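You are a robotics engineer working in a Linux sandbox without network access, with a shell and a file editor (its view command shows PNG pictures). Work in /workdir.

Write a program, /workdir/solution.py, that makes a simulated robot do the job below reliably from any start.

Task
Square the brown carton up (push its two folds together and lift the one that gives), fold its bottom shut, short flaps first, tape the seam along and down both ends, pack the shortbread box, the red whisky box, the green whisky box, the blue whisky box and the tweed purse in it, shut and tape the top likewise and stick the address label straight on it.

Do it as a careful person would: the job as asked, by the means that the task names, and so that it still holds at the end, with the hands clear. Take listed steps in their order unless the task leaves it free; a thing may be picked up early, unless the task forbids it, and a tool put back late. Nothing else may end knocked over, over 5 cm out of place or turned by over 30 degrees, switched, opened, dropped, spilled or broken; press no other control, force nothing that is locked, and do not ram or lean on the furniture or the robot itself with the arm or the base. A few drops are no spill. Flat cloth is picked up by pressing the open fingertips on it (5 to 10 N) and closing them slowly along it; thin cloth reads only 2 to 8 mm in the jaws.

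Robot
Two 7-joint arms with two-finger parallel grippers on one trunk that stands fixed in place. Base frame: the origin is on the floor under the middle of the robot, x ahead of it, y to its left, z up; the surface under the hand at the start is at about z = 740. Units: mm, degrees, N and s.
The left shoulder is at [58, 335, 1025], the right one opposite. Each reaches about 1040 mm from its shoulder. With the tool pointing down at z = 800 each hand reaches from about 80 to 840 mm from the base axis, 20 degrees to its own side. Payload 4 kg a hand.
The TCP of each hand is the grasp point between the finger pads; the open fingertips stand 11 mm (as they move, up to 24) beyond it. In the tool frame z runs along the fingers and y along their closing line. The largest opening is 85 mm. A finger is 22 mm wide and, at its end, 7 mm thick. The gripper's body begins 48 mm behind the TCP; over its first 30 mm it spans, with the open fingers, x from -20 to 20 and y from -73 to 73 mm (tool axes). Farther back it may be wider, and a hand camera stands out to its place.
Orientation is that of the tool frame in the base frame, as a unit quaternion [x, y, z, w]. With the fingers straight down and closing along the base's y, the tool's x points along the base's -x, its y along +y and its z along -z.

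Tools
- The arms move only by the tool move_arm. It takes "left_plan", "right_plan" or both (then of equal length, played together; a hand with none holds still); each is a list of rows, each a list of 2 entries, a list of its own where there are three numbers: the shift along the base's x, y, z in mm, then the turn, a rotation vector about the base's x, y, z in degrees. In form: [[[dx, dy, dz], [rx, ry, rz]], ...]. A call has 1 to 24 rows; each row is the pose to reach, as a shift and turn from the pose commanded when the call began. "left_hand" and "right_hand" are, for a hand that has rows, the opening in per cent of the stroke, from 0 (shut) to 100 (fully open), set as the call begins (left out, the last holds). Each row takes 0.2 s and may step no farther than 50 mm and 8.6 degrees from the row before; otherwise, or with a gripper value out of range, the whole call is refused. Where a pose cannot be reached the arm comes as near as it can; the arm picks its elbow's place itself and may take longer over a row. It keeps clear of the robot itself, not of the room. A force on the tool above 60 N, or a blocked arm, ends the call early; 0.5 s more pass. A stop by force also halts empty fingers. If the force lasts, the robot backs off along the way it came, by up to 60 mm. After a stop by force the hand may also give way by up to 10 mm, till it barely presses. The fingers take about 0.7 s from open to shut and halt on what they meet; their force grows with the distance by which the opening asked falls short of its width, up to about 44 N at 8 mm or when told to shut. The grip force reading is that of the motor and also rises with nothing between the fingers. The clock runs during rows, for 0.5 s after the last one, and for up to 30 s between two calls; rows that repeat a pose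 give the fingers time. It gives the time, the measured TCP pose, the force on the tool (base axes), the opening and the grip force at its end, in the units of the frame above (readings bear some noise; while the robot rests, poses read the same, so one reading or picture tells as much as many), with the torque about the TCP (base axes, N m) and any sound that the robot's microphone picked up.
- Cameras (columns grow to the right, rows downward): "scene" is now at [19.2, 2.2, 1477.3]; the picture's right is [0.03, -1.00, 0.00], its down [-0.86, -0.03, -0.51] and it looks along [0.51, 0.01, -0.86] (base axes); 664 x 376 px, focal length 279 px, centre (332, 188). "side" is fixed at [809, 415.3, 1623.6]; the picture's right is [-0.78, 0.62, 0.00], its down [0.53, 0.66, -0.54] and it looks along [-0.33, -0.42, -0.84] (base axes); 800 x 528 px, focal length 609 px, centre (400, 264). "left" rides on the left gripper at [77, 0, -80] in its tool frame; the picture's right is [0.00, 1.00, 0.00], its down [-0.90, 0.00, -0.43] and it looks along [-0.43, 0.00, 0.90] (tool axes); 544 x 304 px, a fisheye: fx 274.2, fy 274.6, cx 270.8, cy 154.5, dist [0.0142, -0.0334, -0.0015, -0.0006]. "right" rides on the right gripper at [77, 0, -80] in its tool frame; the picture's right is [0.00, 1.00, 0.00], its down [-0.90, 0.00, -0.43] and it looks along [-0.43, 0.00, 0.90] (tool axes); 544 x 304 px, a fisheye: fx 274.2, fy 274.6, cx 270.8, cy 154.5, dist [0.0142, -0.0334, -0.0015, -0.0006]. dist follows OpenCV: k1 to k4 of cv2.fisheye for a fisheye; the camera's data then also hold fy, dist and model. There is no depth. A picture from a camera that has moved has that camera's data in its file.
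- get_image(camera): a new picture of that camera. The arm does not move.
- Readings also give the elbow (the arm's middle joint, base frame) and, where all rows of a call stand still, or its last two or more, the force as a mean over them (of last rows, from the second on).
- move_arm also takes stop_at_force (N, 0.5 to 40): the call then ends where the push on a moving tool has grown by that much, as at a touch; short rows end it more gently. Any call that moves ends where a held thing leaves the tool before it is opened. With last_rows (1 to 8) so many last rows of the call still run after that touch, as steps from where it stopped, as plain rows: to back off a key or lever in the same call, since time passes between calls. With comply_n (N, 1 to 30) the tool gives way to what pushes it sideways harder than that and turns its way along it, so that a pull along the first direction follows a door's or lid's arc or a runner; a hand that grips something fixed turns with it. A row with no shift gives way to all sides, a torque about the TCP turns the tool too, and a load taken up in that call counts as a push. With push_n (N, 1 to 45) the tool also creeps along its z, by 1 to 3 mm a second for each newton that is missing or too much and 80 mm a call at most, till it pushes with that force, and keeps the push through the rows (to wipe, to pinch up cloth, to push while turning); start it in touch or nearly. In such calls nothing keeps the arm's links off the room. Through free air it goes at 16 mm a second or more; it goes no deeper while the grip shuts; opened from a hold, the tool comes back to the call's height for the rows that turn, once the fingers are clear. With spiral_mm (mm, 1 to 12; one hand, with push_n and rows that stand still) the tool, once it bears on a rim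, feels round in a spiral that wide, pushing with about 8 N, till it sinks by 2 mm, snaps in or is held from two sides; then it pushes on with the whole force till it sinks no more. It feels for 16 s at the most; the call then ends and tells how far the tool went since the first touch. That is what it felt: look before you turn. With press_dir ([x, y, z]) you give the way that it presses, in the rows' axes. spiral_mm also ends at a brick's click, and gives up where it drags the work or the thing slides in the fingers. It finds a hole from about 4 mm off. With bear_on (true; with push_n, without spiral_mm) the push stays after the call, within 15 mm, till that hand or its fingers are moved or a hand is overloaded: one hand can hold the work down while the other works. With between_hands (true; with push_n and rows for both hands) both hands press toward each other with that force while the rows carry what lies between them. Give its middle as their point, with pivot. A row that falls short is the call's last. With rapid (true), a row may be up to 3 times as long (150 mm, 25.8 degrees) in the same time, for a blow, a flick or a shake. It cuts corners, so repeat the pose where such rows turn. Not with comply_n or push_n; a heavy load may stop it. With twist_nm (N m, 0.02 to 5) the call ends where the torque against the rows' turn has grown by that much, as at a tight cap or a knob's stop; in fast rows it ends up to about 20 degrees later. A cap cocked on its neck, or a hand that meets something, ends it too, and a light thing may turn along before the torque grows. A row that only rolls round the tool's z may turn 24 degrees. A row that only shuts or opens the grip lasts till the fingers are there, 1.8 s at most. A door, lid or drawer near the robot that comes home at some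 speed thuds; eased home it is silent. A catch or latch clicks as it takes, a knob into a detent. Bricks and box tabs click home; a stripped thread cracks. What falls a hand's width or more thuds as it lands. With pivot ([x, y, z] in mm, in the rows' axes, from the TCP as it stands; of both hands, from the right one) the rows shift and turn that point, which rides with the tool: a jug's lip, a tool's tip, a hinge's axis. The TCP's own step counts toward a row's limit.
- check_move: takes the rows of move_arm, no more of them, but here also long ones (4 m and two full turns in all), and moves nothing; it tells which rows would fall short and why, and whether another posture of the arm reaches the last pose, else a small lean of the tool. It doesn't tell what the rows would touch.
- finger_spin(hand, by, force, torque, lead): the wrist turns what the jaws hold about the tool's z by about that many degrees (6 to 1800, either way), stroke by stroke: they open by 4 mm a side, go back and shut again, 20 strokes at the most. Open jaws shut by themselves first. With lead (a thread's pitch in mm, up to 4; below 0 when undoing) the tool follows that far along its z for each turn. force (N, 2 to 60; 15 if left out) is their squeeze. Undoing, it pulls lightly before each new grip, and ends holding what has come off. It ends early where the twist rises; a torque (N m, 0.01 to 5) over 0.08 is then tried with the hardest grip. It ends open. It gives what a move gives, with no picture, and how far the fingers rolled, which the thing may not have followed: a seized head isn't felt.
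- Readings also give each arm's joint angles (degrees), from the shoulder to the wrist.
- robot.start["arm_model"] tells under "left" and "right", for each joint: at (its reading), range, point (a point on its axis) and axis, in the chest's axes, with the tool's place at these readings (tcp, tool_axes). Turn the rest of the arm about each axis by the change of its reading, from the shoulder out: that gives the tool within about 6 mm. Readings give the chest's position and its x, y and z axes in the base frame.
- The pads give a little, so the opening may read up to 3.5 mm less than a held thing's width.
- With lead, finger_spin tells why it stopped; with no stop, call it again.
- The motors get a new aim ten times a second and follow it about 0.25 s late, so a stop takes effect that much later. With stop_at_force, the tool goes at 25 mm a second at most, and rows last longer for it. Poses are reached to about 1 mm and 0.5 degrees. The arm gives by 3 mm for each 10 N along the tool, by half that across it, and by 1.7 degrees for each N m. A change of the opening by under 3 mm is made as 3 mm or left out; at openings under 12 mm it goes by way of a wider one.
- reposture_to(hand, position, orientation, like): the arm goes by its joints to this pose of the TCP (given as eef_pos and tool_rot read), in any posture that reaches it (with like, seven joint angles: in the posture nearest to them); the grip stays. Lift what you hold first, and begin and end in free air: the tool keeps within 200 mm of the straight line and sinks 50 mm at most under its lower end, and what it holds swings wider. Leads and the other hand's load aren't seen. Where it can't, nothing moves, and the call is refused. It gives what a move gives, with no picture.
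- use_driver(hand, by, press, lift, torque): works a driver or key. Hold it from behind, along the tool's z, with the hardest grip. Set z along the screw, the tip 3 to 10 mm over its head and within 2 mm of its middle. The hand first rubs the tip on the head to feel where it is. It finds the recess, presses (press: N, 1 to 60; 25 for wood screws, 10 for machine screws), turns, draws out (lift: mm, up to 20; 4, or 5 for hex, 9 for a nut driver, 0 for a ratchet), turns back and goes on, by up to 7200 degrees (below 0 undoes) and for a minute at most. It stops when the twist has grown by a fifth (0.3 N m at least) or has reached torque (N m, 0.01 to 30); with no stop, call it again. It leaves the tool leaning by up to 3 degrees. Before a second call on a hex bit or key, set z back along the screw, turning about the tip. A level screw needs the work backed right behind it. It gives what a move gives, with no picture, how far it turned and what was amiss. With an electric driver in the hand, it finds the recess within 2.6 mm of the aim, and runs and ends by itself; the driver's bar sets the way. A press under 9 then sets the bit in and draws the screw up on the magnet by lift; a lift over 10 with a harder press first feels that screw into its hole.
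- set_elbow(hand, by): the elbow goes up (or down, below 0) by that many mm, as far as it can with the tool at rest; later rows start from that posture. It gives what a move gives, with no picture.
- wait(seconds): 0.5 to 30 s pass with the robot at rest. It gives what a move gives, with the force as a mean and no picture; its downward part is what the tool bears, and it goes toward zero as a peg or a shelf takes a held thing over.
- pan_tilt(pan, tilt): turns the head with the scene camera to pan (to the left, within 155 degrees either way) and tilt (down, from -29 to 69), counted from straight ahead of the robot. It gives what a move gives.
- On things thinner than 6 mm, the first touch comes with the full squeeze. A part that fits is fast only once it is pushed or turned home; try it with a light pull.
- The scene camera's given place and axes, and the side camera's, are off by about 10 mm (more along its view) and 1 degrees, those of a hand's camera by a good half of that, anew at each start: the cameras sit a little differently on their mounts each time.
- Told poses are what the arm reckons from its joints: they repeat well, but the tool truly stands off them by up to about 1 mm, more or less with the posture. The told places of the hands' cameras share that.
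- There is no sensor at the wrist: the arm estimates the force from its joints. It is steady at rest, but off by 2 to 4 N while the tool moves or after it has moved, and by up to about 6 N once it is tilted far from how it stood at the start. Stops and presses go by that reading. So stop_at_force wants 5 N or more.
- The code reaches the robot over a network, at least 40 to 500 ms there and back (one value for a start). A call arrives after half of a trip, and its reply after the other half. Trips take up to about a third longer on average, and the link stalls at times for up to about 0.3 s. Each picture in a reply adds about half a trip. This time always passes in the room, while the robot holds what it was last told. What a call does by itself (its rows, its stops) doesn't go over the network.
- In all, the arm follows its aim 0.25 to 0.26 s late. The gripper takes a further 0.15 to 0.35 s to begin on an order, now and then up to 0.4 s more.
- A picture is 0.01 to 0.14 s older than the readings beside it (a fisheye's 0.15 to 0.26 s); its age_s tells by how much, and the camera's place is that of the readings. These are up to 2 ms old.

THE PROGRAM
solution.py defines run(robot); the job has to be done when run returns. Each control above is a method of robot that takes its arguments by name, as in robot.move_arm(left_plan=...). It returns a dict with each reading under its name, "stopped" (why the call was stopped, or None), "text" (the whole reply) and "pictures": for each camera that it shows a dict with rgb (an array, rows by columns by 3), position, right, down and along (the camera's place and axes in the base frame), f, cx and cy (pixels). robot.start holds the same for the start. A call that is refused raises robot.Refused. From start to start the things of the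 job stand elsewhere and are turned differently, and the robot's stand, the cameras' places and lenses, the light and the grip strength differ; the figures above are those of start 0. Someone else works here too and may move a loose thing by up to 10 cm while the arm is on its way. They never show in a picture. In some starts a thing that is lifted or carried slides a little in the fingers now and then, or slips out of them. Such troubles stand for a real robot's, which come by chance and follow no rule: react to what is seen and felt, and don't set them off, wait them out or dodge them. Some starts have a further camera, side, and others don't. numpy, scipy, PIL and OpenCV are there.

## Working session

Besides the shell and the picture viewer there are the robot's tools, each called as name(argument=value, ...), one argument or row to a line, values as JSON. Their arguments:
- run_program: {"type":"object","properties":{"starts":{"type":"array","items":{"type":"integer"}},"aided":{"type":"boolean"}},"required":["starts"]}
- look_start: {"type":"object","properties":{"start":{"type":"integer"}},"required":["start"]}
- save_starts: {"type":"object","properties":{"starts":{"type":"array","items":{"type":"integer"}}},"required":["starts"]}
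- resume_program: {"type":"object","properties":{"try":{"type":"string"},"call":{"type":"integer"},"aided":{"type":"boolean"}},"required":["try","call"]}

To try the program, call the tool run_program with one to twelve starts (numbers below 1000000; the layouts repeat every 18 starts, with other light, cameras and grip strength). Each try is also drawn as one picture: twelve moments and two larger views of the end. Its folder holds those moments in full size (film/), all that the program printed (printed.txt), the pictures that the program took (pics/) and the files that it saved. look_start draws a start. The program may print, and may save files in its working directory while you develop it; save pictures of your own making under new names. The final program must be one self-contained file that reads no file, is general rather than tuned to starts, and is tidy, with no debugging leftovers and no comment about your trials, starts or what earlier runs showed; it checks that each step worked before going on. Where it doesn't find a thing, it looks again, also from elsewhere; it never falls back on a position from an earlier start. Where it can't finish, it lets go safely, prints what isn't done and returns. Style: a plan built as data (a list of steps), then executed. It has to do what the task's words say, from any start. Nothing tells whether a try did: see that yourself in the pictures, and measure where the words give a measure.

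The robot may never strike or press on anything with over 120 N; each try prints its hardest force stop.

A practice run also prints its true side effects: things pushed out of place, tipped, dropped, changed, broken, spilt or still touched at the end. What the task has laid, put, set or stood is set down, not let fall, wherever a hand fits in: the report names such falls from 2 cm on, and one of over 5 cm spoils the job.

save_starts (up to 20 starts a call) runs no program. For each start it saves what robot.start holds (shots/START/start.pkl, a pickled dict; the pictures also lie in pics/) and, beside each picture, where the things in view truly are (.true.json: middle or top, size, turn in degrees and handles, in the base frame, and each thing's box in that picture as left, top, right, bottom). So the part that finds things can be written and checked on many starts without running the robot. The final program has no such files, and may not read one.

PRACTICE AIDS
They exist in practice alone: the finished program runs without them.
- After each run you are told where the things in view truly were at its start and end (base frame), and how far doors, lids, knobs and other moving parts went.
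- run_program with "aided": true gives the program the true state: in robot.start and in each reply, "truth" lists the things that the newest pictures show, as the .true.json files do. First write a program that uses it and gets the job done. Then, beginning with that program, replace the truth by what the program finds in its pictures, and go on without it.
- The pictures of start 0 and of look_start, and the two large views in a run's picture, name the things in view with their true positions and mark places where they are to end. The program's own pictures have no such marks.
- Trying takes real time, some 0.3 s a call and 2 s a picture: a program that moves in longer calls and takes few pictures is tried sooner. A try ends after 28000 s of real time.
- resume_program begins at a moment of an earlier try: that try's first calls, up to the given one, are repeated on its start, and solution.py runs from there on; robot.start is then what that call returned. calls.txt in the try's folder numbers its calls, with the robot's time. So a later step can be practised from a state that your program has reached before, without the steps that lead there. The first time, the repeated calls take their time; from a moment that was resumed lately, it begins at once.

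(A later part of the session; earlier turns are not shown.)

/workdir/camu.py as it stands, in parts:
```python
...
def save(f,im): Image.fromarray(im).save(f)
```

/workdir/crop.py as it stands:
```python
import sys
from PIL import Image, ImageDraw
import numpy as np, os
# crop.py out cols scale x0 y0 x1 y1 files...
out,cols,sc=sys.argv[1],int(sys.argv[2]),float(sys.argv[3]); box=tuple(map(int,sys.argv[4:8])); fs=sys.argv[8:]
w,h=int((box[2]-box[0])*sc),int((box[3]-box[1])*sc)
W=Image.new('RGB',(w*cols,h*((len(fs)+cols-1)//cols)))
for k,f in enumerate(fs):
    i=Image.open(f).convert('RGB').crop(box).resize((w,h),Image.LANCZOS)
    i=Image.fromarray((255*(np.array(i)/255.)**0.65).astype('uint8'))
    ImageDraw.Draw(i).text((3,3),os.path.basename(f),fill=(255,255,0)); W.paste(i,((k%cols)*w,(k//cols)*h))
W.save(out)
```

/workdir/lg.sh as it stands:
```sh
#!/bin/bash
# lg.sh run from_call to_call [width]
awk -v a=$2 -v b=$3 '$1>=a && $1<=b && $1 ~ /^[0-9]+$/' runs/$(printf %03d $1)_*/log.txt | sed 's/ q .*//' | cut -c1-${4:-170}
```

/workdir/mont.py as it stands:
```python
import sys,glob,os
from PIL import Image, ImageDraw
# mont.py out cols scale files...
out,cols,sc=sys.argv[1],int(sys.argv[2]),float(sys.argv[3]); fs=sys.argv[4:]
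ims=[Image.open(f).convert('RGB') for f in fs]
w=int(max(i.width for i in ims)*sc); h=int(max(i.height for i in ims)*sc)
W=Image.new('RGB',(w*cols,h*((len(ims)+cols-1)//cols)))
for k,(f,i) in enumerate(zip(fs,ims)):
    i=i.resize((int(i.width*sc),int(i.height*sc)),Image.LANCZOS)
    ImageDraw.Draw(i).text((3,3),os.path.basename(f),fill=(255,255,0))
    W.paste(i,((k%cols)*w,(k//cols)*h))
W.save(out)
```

```bash
cd /workdir && ./lg.sh 32 100 131 200 | sed 's/ B[bw].*G/ G/;s/Lb.*Rw[0-9]*//'; P=runs/032_start0/pics; python crop.py v/m.png 3 1.9 220 70 490 280 $(ls $P/*side.png | tail -12 | sed -n '1p;2p;3p;4p;5p;6p;8p;10p;11p')
```

```text
100 l388,-52,936 F0,3,17 w72 r723,-71,1022 F2,-2,-2 w22 G[716,-69,972]y176t90  
101 l388,-52,936 F0,3,18 w72 r706,-71,1023 F5,-1,-2 w22 G[701,-70,973]y176t90  
103 l388,-52,936 F0,3,18 w72 r706,-71,1061 F6,-3,-4 w22 G[700,-70,1011]y176t90  
105 l388,-52,936 F0,3,18 w72 r640,-67,1113 F3,-1,-3 w22 G[649,-66,1064]y175t90  
106 l388,-52,936 F0,3,18 w72 r637,-66,1114 F4,0,-4 w22 G[646,-66,1065]y175t90  
107 l388,-53,936 F0,3,18 w72 r637,-66,1110 F3,-2,5 w22 G[646,-65,1060]y176t90  ['heard: rip']
109 l388,-53,936 F0,2,18 w72 r519,-60,1119 F4,-1,7 w22 G[537,-60,1072]y-49t90  ['heard: rip, rip, rip']
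110 l388,-53,936 F0,2,18 w72 r494,-58,1118 F3,-2,5 w22 G[511,-59,1072]y-134t90  ['heard: rip']
111 l387,-51,953 F1,1,-2 w71 r494,-58,1118 F2,-3,-2 w22 G[510,-59,1072]y-161t90  ['stopped in row 2 (left hand): the held thing left the tool']
112 l387,-53,962 F0,2,-3 w71 r494,-58,1119 F2,-3,-2 w22 G[511,-59,1072]y-159t90  
113 l443,15,946 F2,0,0 w0 r494,-58,1119 F2,-2,-2 w22 G[511,-58,1072]y-159t90  
114 l443,13,939 F-1,3,16 w0 r493,-58,1119 F2,-2,-2 w22 G[510,-59,1072]y-160t90  
116 l443,13,939 F-1,3,16 w0 r398,-54,1119 F3,-3,8 w22 G[415,-54,1071]y-173t90  ['heard: rip, rip, rip']
118 l443,13,939 F-1,2,15 w0 r338,-50,1112 F4,-2,-1 w22 G[356,-51,1065]y-71t89  
120 l443,13,939 F-1,2,15 w0 r337,-50,1094 F2,-3,0 w22 G[354,-51,1047]y-117t89  
122 l443,13,939 F-1,2,15 w0 r336,-50,1081 F3,-2,0 w22 G[354,-51,1034]y-117t89  
124 l443,13,939 F-1,2,15 w0 r336,-50,1071 F1,-2,-1 w22 G[353,-51,1024]y-113t89  
126 l443,13,939 F0,2,15 w0 r336,-50,1065 F-1,-3,5 w22 G[353,-51,1018]y-139t89  
128 l443,13,939 F-1,3,16 w0 r319,-50,1109 F2,0,-3 w22 G[336,-50,1062]y-113t89  
```

View /workdir/v/m.png

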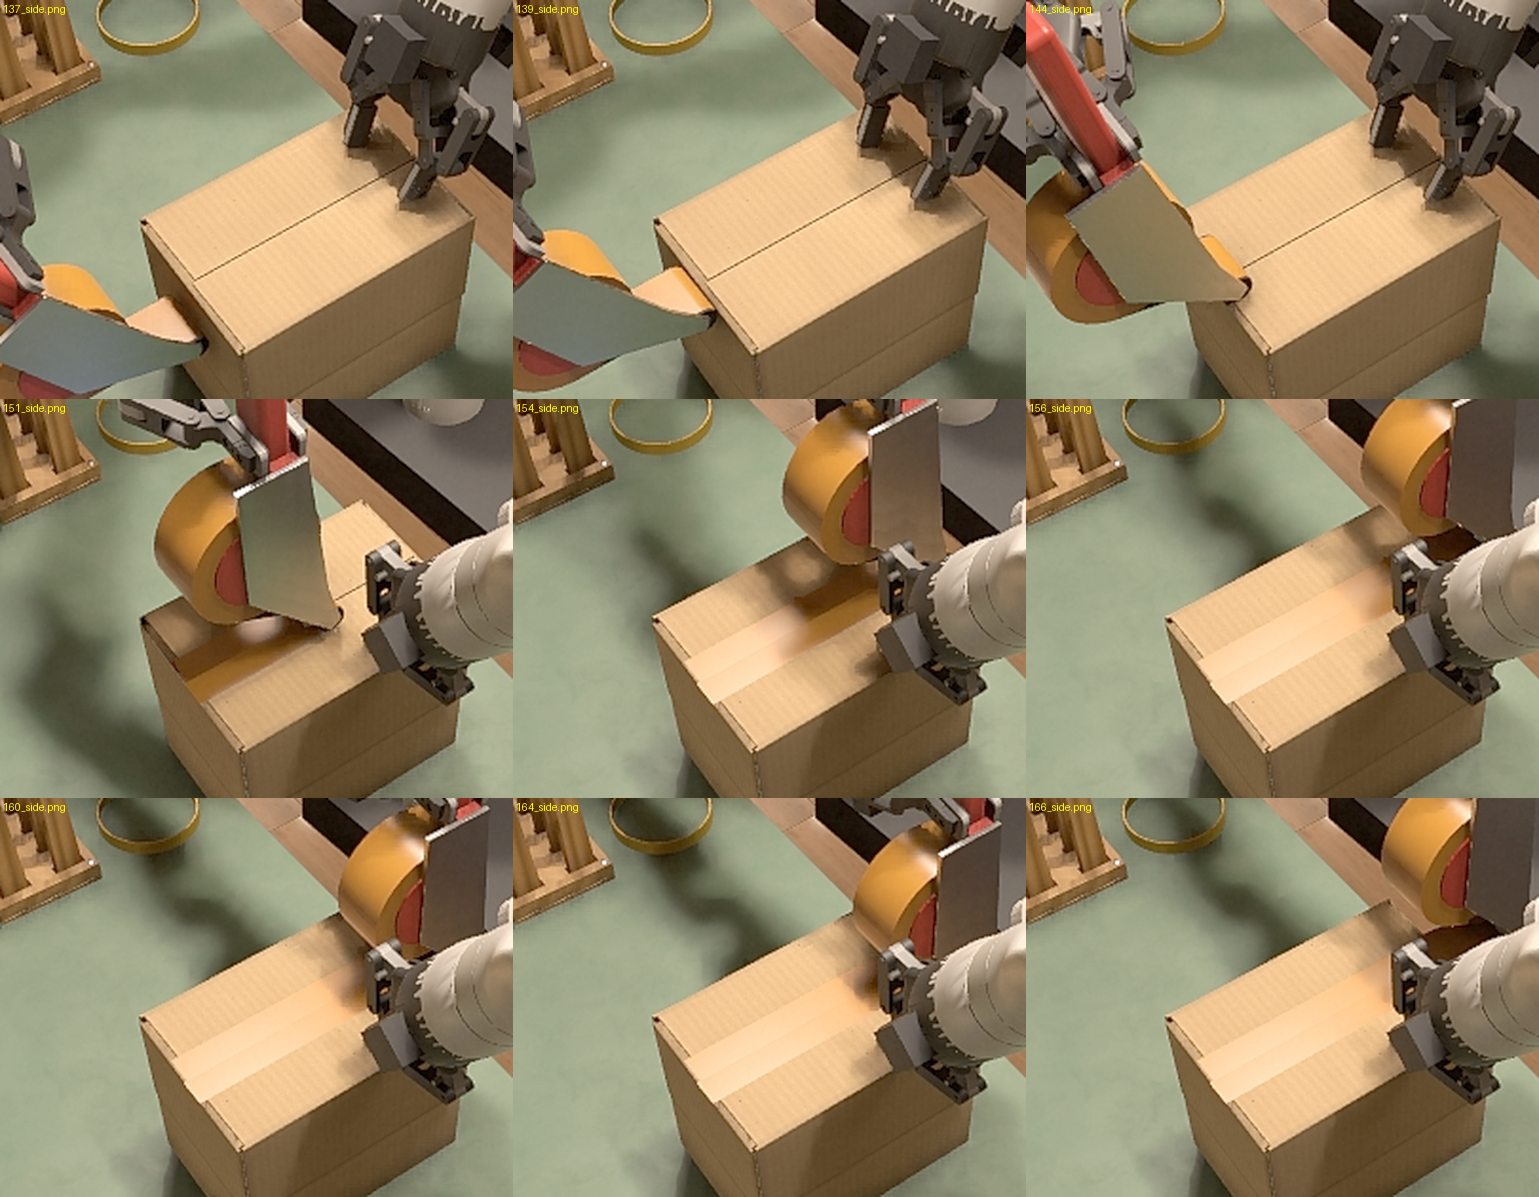

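```bash
cd /workdir && P=runs/032_start0; python crop.py v/a.png 1 5 280 110 440 260 $(ls $P/pics/*scene.png | tail -1); ls $P/film | tail -3; python -c "
from PIL import Image
i=Image.open('$P/film.png'); print(i.size)
w,h=i.size; i.crop((0,h-int(w/2*528/800)-20,w,h)).save('v/b.png')"; python mont.py v/m.png 1 1 v/b.png
```

```text
09_344s.png
10_344s.png
11_344s.png
(1280, 1000)
```

View /workdir/v/a.png

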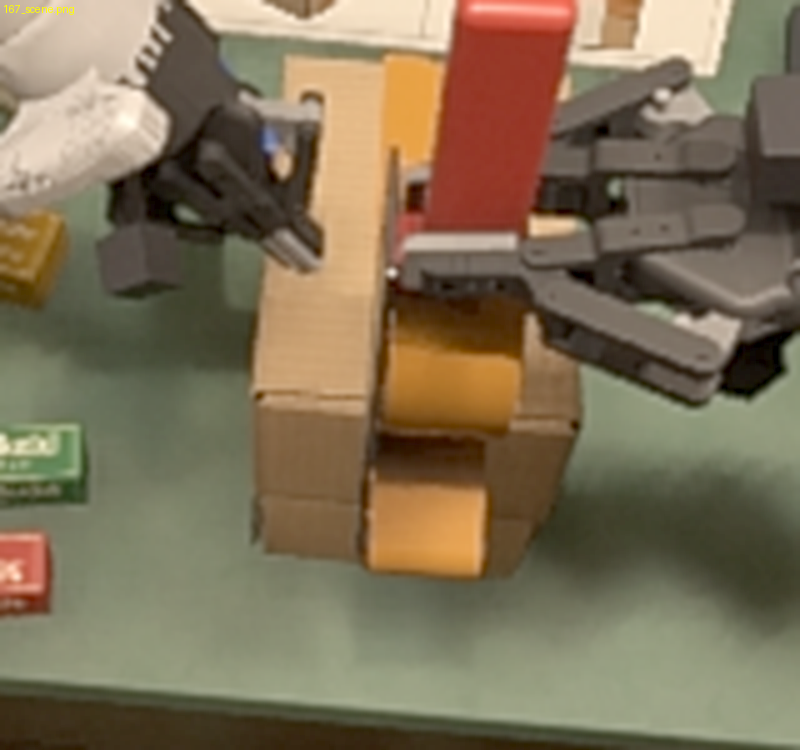

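View /workdir/v/m.png

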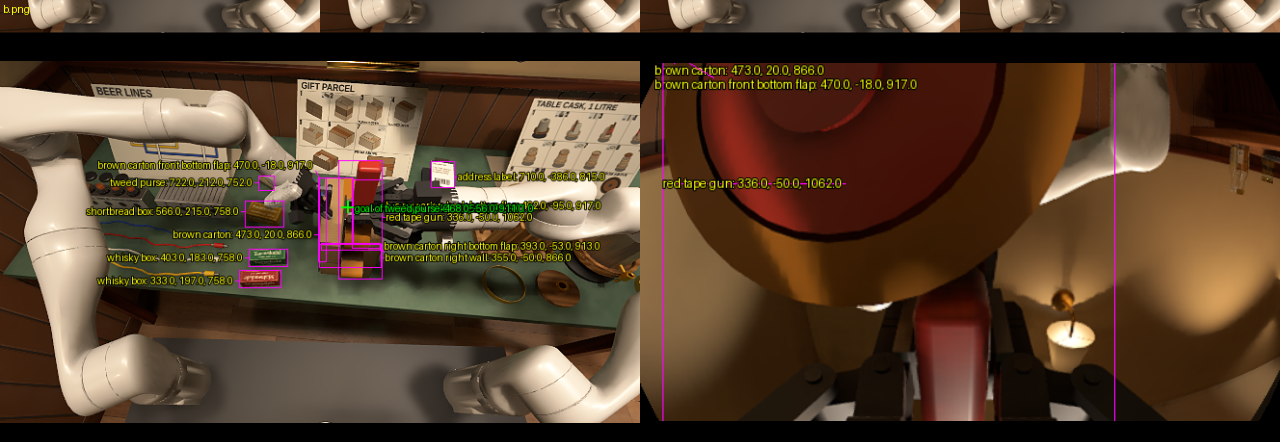

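```bash
cd /workdir && wc -l src/*.py *.py
```

```text
   396 src/a_core.py
    44 src/b_truth.py
   299 src/c_job.py
    80 src/dev.py
    38 camu.py
    11 chk.py
    12 crop.py
    32 kin.py
    22 kstudy.py
    22 kstudy2.py
    23 kstudy3.py
    13 kstudy4.py
    27 lay.py
   258 lib0.py
    18 mk.py
    50 mock.py
    12 mont.py
    14 pre.py
   819 solution.py
    22 t1.py
     8 t2.py
    16 t3.py
    17 t4.py
    35 t5.py
    16 t6.py
     0 t6b.py
     5 t7.py
     3 t8.py
    13 tab.py
    17 tri.py
  2342 total
```

```bash
cd /workdir && cat src/a_core.py
```

```text
import re
from itertools import product

import cv2
import numpy as np
from scipy import ndimage, optimize
from scipy.spatial.transform import Rotation

X, Y, Z = np.eye(3)
HANDS = ("left", "right")
SIDE = {"left": 1, "right": -1}
TABLE = 740.0


class Trouble(Exception):
    """A step did not work out."""


# ---------------------------------------------------------------- geometry

def vec(*v):
    return np.array(v, float)


def norm(v):
    return np.linalg.norm(v, axis=-1)


def unit(v):
    return v / norm(v)[..., None]


def sin(deg):
    return np.sin(np.radians(deg))


def cos(deg):
    return np.cos(np.radians(deg))


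def wrap(deg, period=360):
    return (deg + period / 2) % period - period / 2


def turn(axis, deg):
    return Rotation.from_rotvec(unit(axis) * np.radians(deg)).as_matrix()


def axes(z, x):
    """Axes with this z, and with x as near to the given x as may be."""
    z = unit(z)
    x = unit(x - z * (x @ z))
    return np.c_[x, np.cross(z, x), z]


def pose(p=(0, 0, 0), rot=np.eye(3)):
    out = np.eye(4)
    out[:3, :3], out[:3, 3] = rot, p
    return out


def flat_pose(x, y, yaw, z=TABLE):
    return pose((x, y, z), turn(Z, yaw))


def yaw_of(frame):
    return np.degrees(np.arctan2(frame[1, 0], frame[0, 0]))


def shifted(frame, by):
    return pose(by) @ frame


def at(frame, points):
    return np.asarray(points, float) @ frame[:3, :3].T + frame[:3, 3]


def inv(frame):
    return np.linalg.inv(frame)


def difference(a, b):
    """Shift (mm) and rotation vector (degrees) that lead from pose a to pose b."""
    spin = Rotation.from_matrix(b[:3, :3] @ a[:3, :3].T).as_rotvec()
    return b[:3, 3] - a[:3, 3], np.degrees(spin)


def between(a, b, part):
    shift, spin = difference(a, b)
    rot = Rotation.from_rotvec(np.radians(spin) * part).as_matrix()
    return pose(a[:3, 3] + shift * part, rot @ a[:3, :3])


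def subdivide(paths, step, degrees):
    """Cuts paths of equal length into rows that stay in step with one another."""
    rows = [[] for _ in paths]
    for i in range(1, len(paths[0])):
        legs = [difference(p[i - 1], p[i]) for p in paths]
        n = max(1, *(int(np.ceil(max(norm(s) / step, norm(r) / degrees) - 1e-6)) for s, r in legs))
        for out, p in zip(rows, paths):
            out += [between(p[i - 1], p[i], (j + 1) / n) for j in range(n)]
    return rows


def tip_reach(width):
    """How far the fingertips stand beyond the TCP at this opening."""
    return 23.5 - 0.92 * (56.9 - np.sqrt(57.15 ** 2 - (width / 2 - 5) ** 2))


def tip_pose(point, rot, width=0):
    """The tool's pose with the middle between its fingertips at this point."""
    return pose(point - rot[:, 2] * tip_reach(width), rot)


# ---------------------------------------------------------------- arm model

LOW = vec(-175, -126, -175, 2, -175, -117, -175)
HIGH = vec(175, 126, 175, 145, 175, 117, 175)
SENSE = {"left": vec(-1, 1, 1, 1, 1, 1, 1), "right": vec(1, 1, -1, 1, -1, 1, -1)}
SHOULDER = {"left": vec(60, 330, 1025), "right": vec(60, -330, 1025)}
UPPER_ARM, FOREARM, HAND = 420.8, 314.4, 309.5
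FLANGE = np.diag([-1.0, -1.0, 1.0])
HAND_BALLS = np.array([  # x, y, z and radius in the tool frame
    (0, 30, 0, 22), (0, -30, 0, 22), (0, 48, -55, 26), (0, -48, -55, 26), (0, 0, -85, 42),
    (78, 0, -97, 26), (-36, 0, -103, 26), (55, 22, -155, 34), (55, -22, -155, 34),
    (0, 0, -135, 42), (0, 0, -190, 46), (0, 0, -250, 48)], float)


def joint_turn(angle, about_y):
    c, s, o, i = np.cos(angle), np.sin(angle), 0 * angle, 0 * angle + 1
    terms = [c, o, s, o, i, o, -s, o, c] if about_y else [c, -s, o, s, c, o, o, o, i]
    return np.stack(terms, -1).reshape(np.shape(angle) + (3, 3))


def forward(hand, q):
    """TCP, tool axes, elbow, wrist and joint axes for any array of postures."""
    angle = np.radians(q) * SENSE[hand]
    rot, links, joint_axes = np.eye(3), [], []
    for j in range(7):
        rot = rot @ joint_turn(angle[..., j], j % 2)
        links.append(rot[..., 2])
        joint_axes.append(rot[..., 1 if j % 2 else 2] * SENSE[hand][j])
    elbow = SHOULDER[hand] + UPPER_ARM * links[1]
    wrist = elbow + FOREARM * links[3]
    return wrist + HAND * links[6], rot @ FLANGE, elbow, wrist, np.stack(joint_axes, -2)


def tool_at(hand, q):
    return pose(*forward(hand, q)[:2])


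def postures(hand, goal, step=6):
    """All postures within the joint ranges that give this pose, one per step of the elbow."""
    span = goal[:3, 3] - HAND * goal[:3, 2] - SHOULDER[hand]
    d = norm(span)
    bend = (d * d - UPPER_ARM ** 2 - FOREARM ** 2) / (2 * UPPER_ARM * FOREARM)
    if abs(bend) > 1:
        return np.zeros((0, 7))
    swing = np.radians(np.arange(-180, 180, step))[:, None]
    ring = axes(span, Z + 1e-6 * X)
    along = (UPPER_ARM ** 2 + d * d - FOREARM ** 2) / (2 * d)
    out = np.sqrt(UPPER_ARM ** 2 - along ** 2) * (np.cos(swing) * ring[:, 0] + np.sin(swing) * ring[:, 1])
    upper = (along * ring[:, 2] + out) / UPPER_ARM
    fore = (span - upper * UPPER_ARM) / FOREARM
    q4 = np.full(len(upper), np.arccos(bend))
    q2, q1 = np.arccos(np.clip(upper[:, 2], -1, 1)), np.arctan2(upper[:, 1], upper[:, 0])
    rot = joint_turn(q1, 0) @ joint_turn(q2, 1)
    local = np.einsum("nji,nj->ni", rot, fore)
    q3 = np.arctan2(local[:, 1], local[:, 0])
    rest = (rot @ joint_turn(q3, 0) @ joint_turn(q4, 1)).transpose(0, 2, 1) @ goal[:3, :3] @ FLANGE
    found = []
    for s in (1, -1):
        q5 = np.arctan2(s * rest[:, 1, 2], s * rest[:, 0, 2])
        q6 = s * np.arccos(np.clip(rest[:, 2, 2], -1, 1))
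        q7 = np.arctan2(s * rest[:, 2, 1], -s * rest[:, 2, 0])
        found.append(np.degrees(np.stack([q1, q2, q3, q4, q5, q6, q7], -1)) * SENSE[hand])
    q = np.concatenate(found)
    return q[joint_margin(q) >= 0]


def follow(hand, q, rows):
    """The postures through which rows take the arm, and by how much it misses them."""
    track, miss = [q], np.zeros(q.shape[:-1])
    for row in rows:
        for _ in range(3):
            tcp, rot, elbow, wrist, joint_axes = forward(hand, q)
            pivots = np.stack([SHOULDER[hand] + 0 * elbow] * 3 + [elbow] * 2 + [wrist] * 2, -2)
            jac = np.concatenate([np.cross(joint_axes, tcp[..., None, :] - pivots) / 300, joint_axes], -1)
            spin = np.cross(np.swapaxes(rot, -1, -2), row[:3, :3].T).sum(-2) / 2
            error = np.concatenate([(row[:3, 3] - tcp) / 300, spin], -1)
            gram = np.swapaxes(jac, -1, -2) @ jac + 1e-3 * np.eye(6)
            q = q + np.degrees(jac @ np.linalg.solve(gram, error[..., None]))[..., 0]
        track.append(q)
        miss = np.maximum(miss, 300 * norm(error))
    return np.array(track), miss


def joint_margin(q):
    return np.minimum(q - LOW, HIGH - q).min(-1)


def arm_balls(hand, q, load=()):
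    """Balls that cover the links (the first ten), the hand and what it holds."""
    tcp, rot, elbow, wrist, _ = forward(hand, q)
    links = [SHOULDER[hand] + (elbow - SHOULDER[hand]) * f for f in (0.35, 0.55, 0.75, 1)]
    links += [elbow + (wrist - elbow) * f for f in (0.22, 0.42, 0.62, 0.8, 1)] + [wrist + 55 * rot[..., 2]]
    carried = np.vstack([HAND_BALLS, *load])
    held = tcp[..., None, :] + carried[:, :3] @ np.swapaxes(rot, -1, -2)
    radii = np.r_[55, 55, 58, 68, 52, 48, 48, 50, 60, 48, carried[:, 3]]
    return np.concatenate([np.stack(links, -2), held], -2), radii


def block(frame, low, high):
    """An obstacle: the space between two corners given in a frame."""
    low, high = vec(*low), vec(*high)
    return inv(frame @ pose((low + high) / 2)), (high - low) / 2


def distance_to(blocks, points):
    least = np.full(points.shape[:-1], 1e3)
    for into, half in blocks:
        d = np.abs(at(into, points)) - half
        least = np.minimum(least, norm(np.maximum(d, 0)) + np.minimum(d.max(-1), 0))
    return least


OWN_BODY = [block(pose(), (-60, -45, 700), (45, 45, 1420)), block(pose(), (-70, -100, 1420), (70, 100, 1560)),
            block(pose(), (-200, -420, 600), (140, 420, 745))]


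# ---------------------------------------------------------------- moving the arms

class Arms:
    """Moves the arms to absolute poses, in postures that keep clear of the obstacles."""

    def __init__(self, robot):
        self.robot, self.state = robot, robot.start
        self.aim = {h: self.tool(h) for h in HANDS}
        self.load = {h: [] for h in HANDS}
        self.obstacles = lambda hand: []
        self.random = np.random.default_rng(0)

    def tool(self, hand):
        return pose(self.state[hand + "_eef_pos"], Rotation.from_quat(self.state[hand + "_tool_rot"]).as_matrix())

    def joints(self, hand):
        return vec(*self.state[hand + "_joint angles"])

    def force(self, hand):
        return vec(*self.state[hand + "_ft_force"])

    def width(self, hand):
        return self.state[hand + "_grip_width"]

    def wait(self, seconds):
        self.state = self.robot.wait(seconds=seconds)

    def grip(self, **widths):
        self.move(**{h: self.aim[h] for h in widths}, **{h + "_width": w for h, w in widths.items()}, hold=3)

    def move(self, left=None, right=None, left_width=None, right_width=None, step=40, degrees=7, hold=0,
             may_stop=False, **options):
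        """Runs through the given poses. Returns why it stopped, which is trouble unless may_stop."""
        goals = {h: g if isinstance(g, list) else [g] for h, g in zip(HANDS, (left, right)) if g is not None}
        rows = subdivide([[self.aim[h], *g] for h, g in goals.items()], step, degrees)
        rows = {h: r + r[-1:] * hold for h, r in zip(goals, rows)}
        grips = {h + "_hand": float(np.clip(w / 0.85, 0, 100))
                 for h, w in zip(HANDS, (left_width, right_width)) if w is not None}
        stopped = None
        while not stopped and all(rows.values()):
            plans = {h + "_plan": [[v.tolist() for v in difference(self.aim[h], row)] for row in r[:24]]
                     for h, r in rows.items()}
            self.state = self.robot.move_arm(**plans, **grips, **options)
            stopped, done, grips = self.state["stopped"], 24, {}
            self.report()
            for h, r in rows.items():
                self.aim[h] = r[:24][-1]
                off = norm(self.aim[h][:3, 3] - self.tool(h)[:3, 3])
                if off > 15 and not stopped and "push_n" not in options:
                    stopped = f"the {h} hand fell short"
                if stopped or "push_n" in options or (off > 2 and norm(self.force(h)) < 5):
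                    self.aim[h] = self.tool(h)
            if stopped and "left the tool" in stopped and not any(self.load[h] for h in rows):
                stopped, done = None, max(1, int(re.search(r"row (\d+)", self.state["text"]).group(1)) - 1)
                done = min(done, len(next(iter(rows.values()))))
                rest = subdivide([[self.aim[h], *r[done:]] for h, r in rows.items()], 49, 8.4)
                rows, done = dict(zip(rows, rest)), 0
            rows = {h: r[done:] for h, r in rows.items()}
        if stopped and not may_stop:
            raise Trouble(stopped)
        return stopped

    def report(self):
        pass

    def clearance(self, hand, q, links_only=False, other_arm=True):
        """The least gap between the arm in these postures and anything else."""
        centres, radii = arm_balls(hand, q, self.load[hand])
        if links_only:
            centres, radii = centres[..., :10, :], radii[:10]
        other = HANDS[hand == "left"]
        bases = [block(pose(SHOULDER[other]), (-45, -45, -290), (45, 45, 45))]
        gap = (distance_to(OWN_BODY + bases + self.obstacles(hand), centres) - radii).min(-1)
        own_base = [block(pose(SHOULDER[hand]), (-45, -45, -290), (45, 45, 45))]
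        gap = np.minimum(gap, (distance_to(own_base, centres[..., 6:, :]) - radii[6:]).min(-1))
        if other_arm:
            theirs, their_radii = arm_balls(other, self.joints(other), self.load[other])
            squares = (centres ** 2).sum(-1)[..., None] - 2 * centres @ theirs.T + (theirs ** 2).sum(-1)
            gap = np.minimum(gap, (np.sqrt(np.abs(squares)) - their_radii - radii[:, None]).min((-1, -2)))
        return gap

    def rate(self, hand, path, push=None, q=None):
        """Postures to begin a path in, the best first, and their costs; under 100 is sound."""
        q = postures(hand, path[0]) if q is None else q
        if not len(q):
            return q, np.array([1e4])
        track, miss = follow(hand, q, subdivide([path], 45, 9)[0])
        _, rot, elbow, _, joint_axes = forward(hand, track)
        outward = SIDE[hand] * elbow[..., 1]
        cost = 0.25 * np.maximum(0, 24 - joint_margin(track).min(0)) ** 2 + 10 * np.maximum(0, miss - 1)
        cost += 0.08 * np.maximum(0, 35 - self.clearance(hand, track, True, False).min(0)) ** 2
        cost += 0.1 * np.maximum(0, 330 - outward).max(0) + 0.02 * np.maximum(0, outward - 450).max(0)
        cost += 0.05 * np.maximum(0, 1150 - elbow[..., 2]).max(0) + 0.1 * np.maximum(0, -elbow[..., 0]).max(0)
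        cost += 0.5 * np.maximum(0, np.abs(np.diff(track, axis=0)).max((0, 2), initial=0) - 12)
        if push is not None:
            lever = np.abs(np.cross(joint_axes[-1, :, 4:6], (HAND + 24) * rot[-1, :, None, :, 2]) @ push).max(-1)
            cost += 3 * np.maximum(0, 50 - 9000 / lever)
        order = np.argsort(cost + 0.04 * np.abs(q - self.joints(hand)).max(1))
        return q[order], cost[order]

    def route(self, hand, goal):
        """Postures that lead to the goal by straight joint moves which keep clear, or None."""
        ends = np.array([self.joints(hand), goal])
        end_gaps = self.clearance(hand, ends)

        def free(a, b):
            q = np.linspace(a, b, int(np.abs(a - b).max() / 6) + 4)[1:-1]
            need = np.minimum(22, (end_gaps - 4 + 0.6 * np.abs(q[..., None, :] - ends).max(-1)).min(-1))
            return (self.clearance(hand, q) >= need).all(0)

        if free(ends[0], ends[1]):
            return [goal]
        ready = vec(-10, 10, -10 * SIDE[hand], 105, 0, 62, 0)
        trees = [[[q]] for q in ends]
        for spread in (12, 20, 20, 30, 30, 40, 40, 50, 50, 50):
            seeds = [np.array([branch[-1] for branch in tree]) for tree in trees]
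            a, b = (s[self.random.integers(len(s), size=150)] for s in seeds)
            via = a + (b - a) * self.random.uniform(-0.2, 1.2, (150, 1)).clip(0, 1)
            via += (ready - via) * self.random.random((150, 1)) ** 2 * (1, 1, 1, 1, 1, 1, 0)
            via = np.clip(via + self.random.normal(0, spread, via.shape), LOW + 10, HIGH - 10)
            via = via[self.clearance(hand, via) > 25]
            if not len(via):
                continue
            nearest = [norm(via[:, None] - s).argmin(1) for s in seeds]
            linked = [free(s[n], via) for s, n in zip(seeds, nearest)]
            ways = [trees[0][nearest[0][i]] + [via[i]] + trees[1][nearest[1][i]][::-1]
                    for i in np.flatnonzero(linked[0] & linked[1])]
            if ways:
                way = min(ways, key=lambda w: norm(np.diff(w, axis=0)).sum())
                for i in range(len(way) - 2, 0, -1):
                    if free(way[i - 1], way[i + 1]):
                        del way[i]
                return way[1:]
            for tree, near, ok in zip(trees, nearest, linked):
                tree += [tree[near[i]] + [via[i]] for i in np.flatnonzero(ok)]
        return None

    def reposture(self, hand, q, goal=None):
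        """A straight joint move, cut into pieces along which the tool stays near a straight line."""
        start = self.joints(hand)
        tcp = forward(hand, np.linspace(start, q, 15))[0]
        bow = norm(tcp - np.linspace(tcp[0], tcp[-1], 15)).max()
        if bow > 150 or tcp[:, 2].min() < min(tcp[0, 2], tcp[-1, 2]) - 30:
            self.reposture(hand, (start + q) / 2)
            return self.reposture(hand, q, goal)
        goal = tool_at(hand, q) if goal is None else goal
        try:
            self.state = self.robot.reposture_to(hand=hand, position=goal[:3, 3].tolist(), like=q.tolist(),
                                                 orientation=Rotation.from_matrix(goal[:3, :3]).as_quat().tolist())
        except self.robot.Refused as why:
            raise Trouble(str(why))
        self.report()
        self.aim[hand] = self.tool(hand)
        if self.state["stopped"]:
            raise Trouble(self.state["stopped"])

    def travel(self, hand, *path, push=None):
        """Goes to the first pose of a path, in a posture from which the rest of it can be followed."""
        q, cost = self.rate(hand, list(path), push)
        for goal in q[cost < min(cost[0] + 40, 400)][:3] if len(q) else ():
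            legs = self.route(hand, goal)
            if legs:
                for via in legs[:-1]:
                    self.reposture(hand, via)
                return self.reposture(hand, goal, path[0])
        raise Trouble(f"the {hand} arm finds no way")
```

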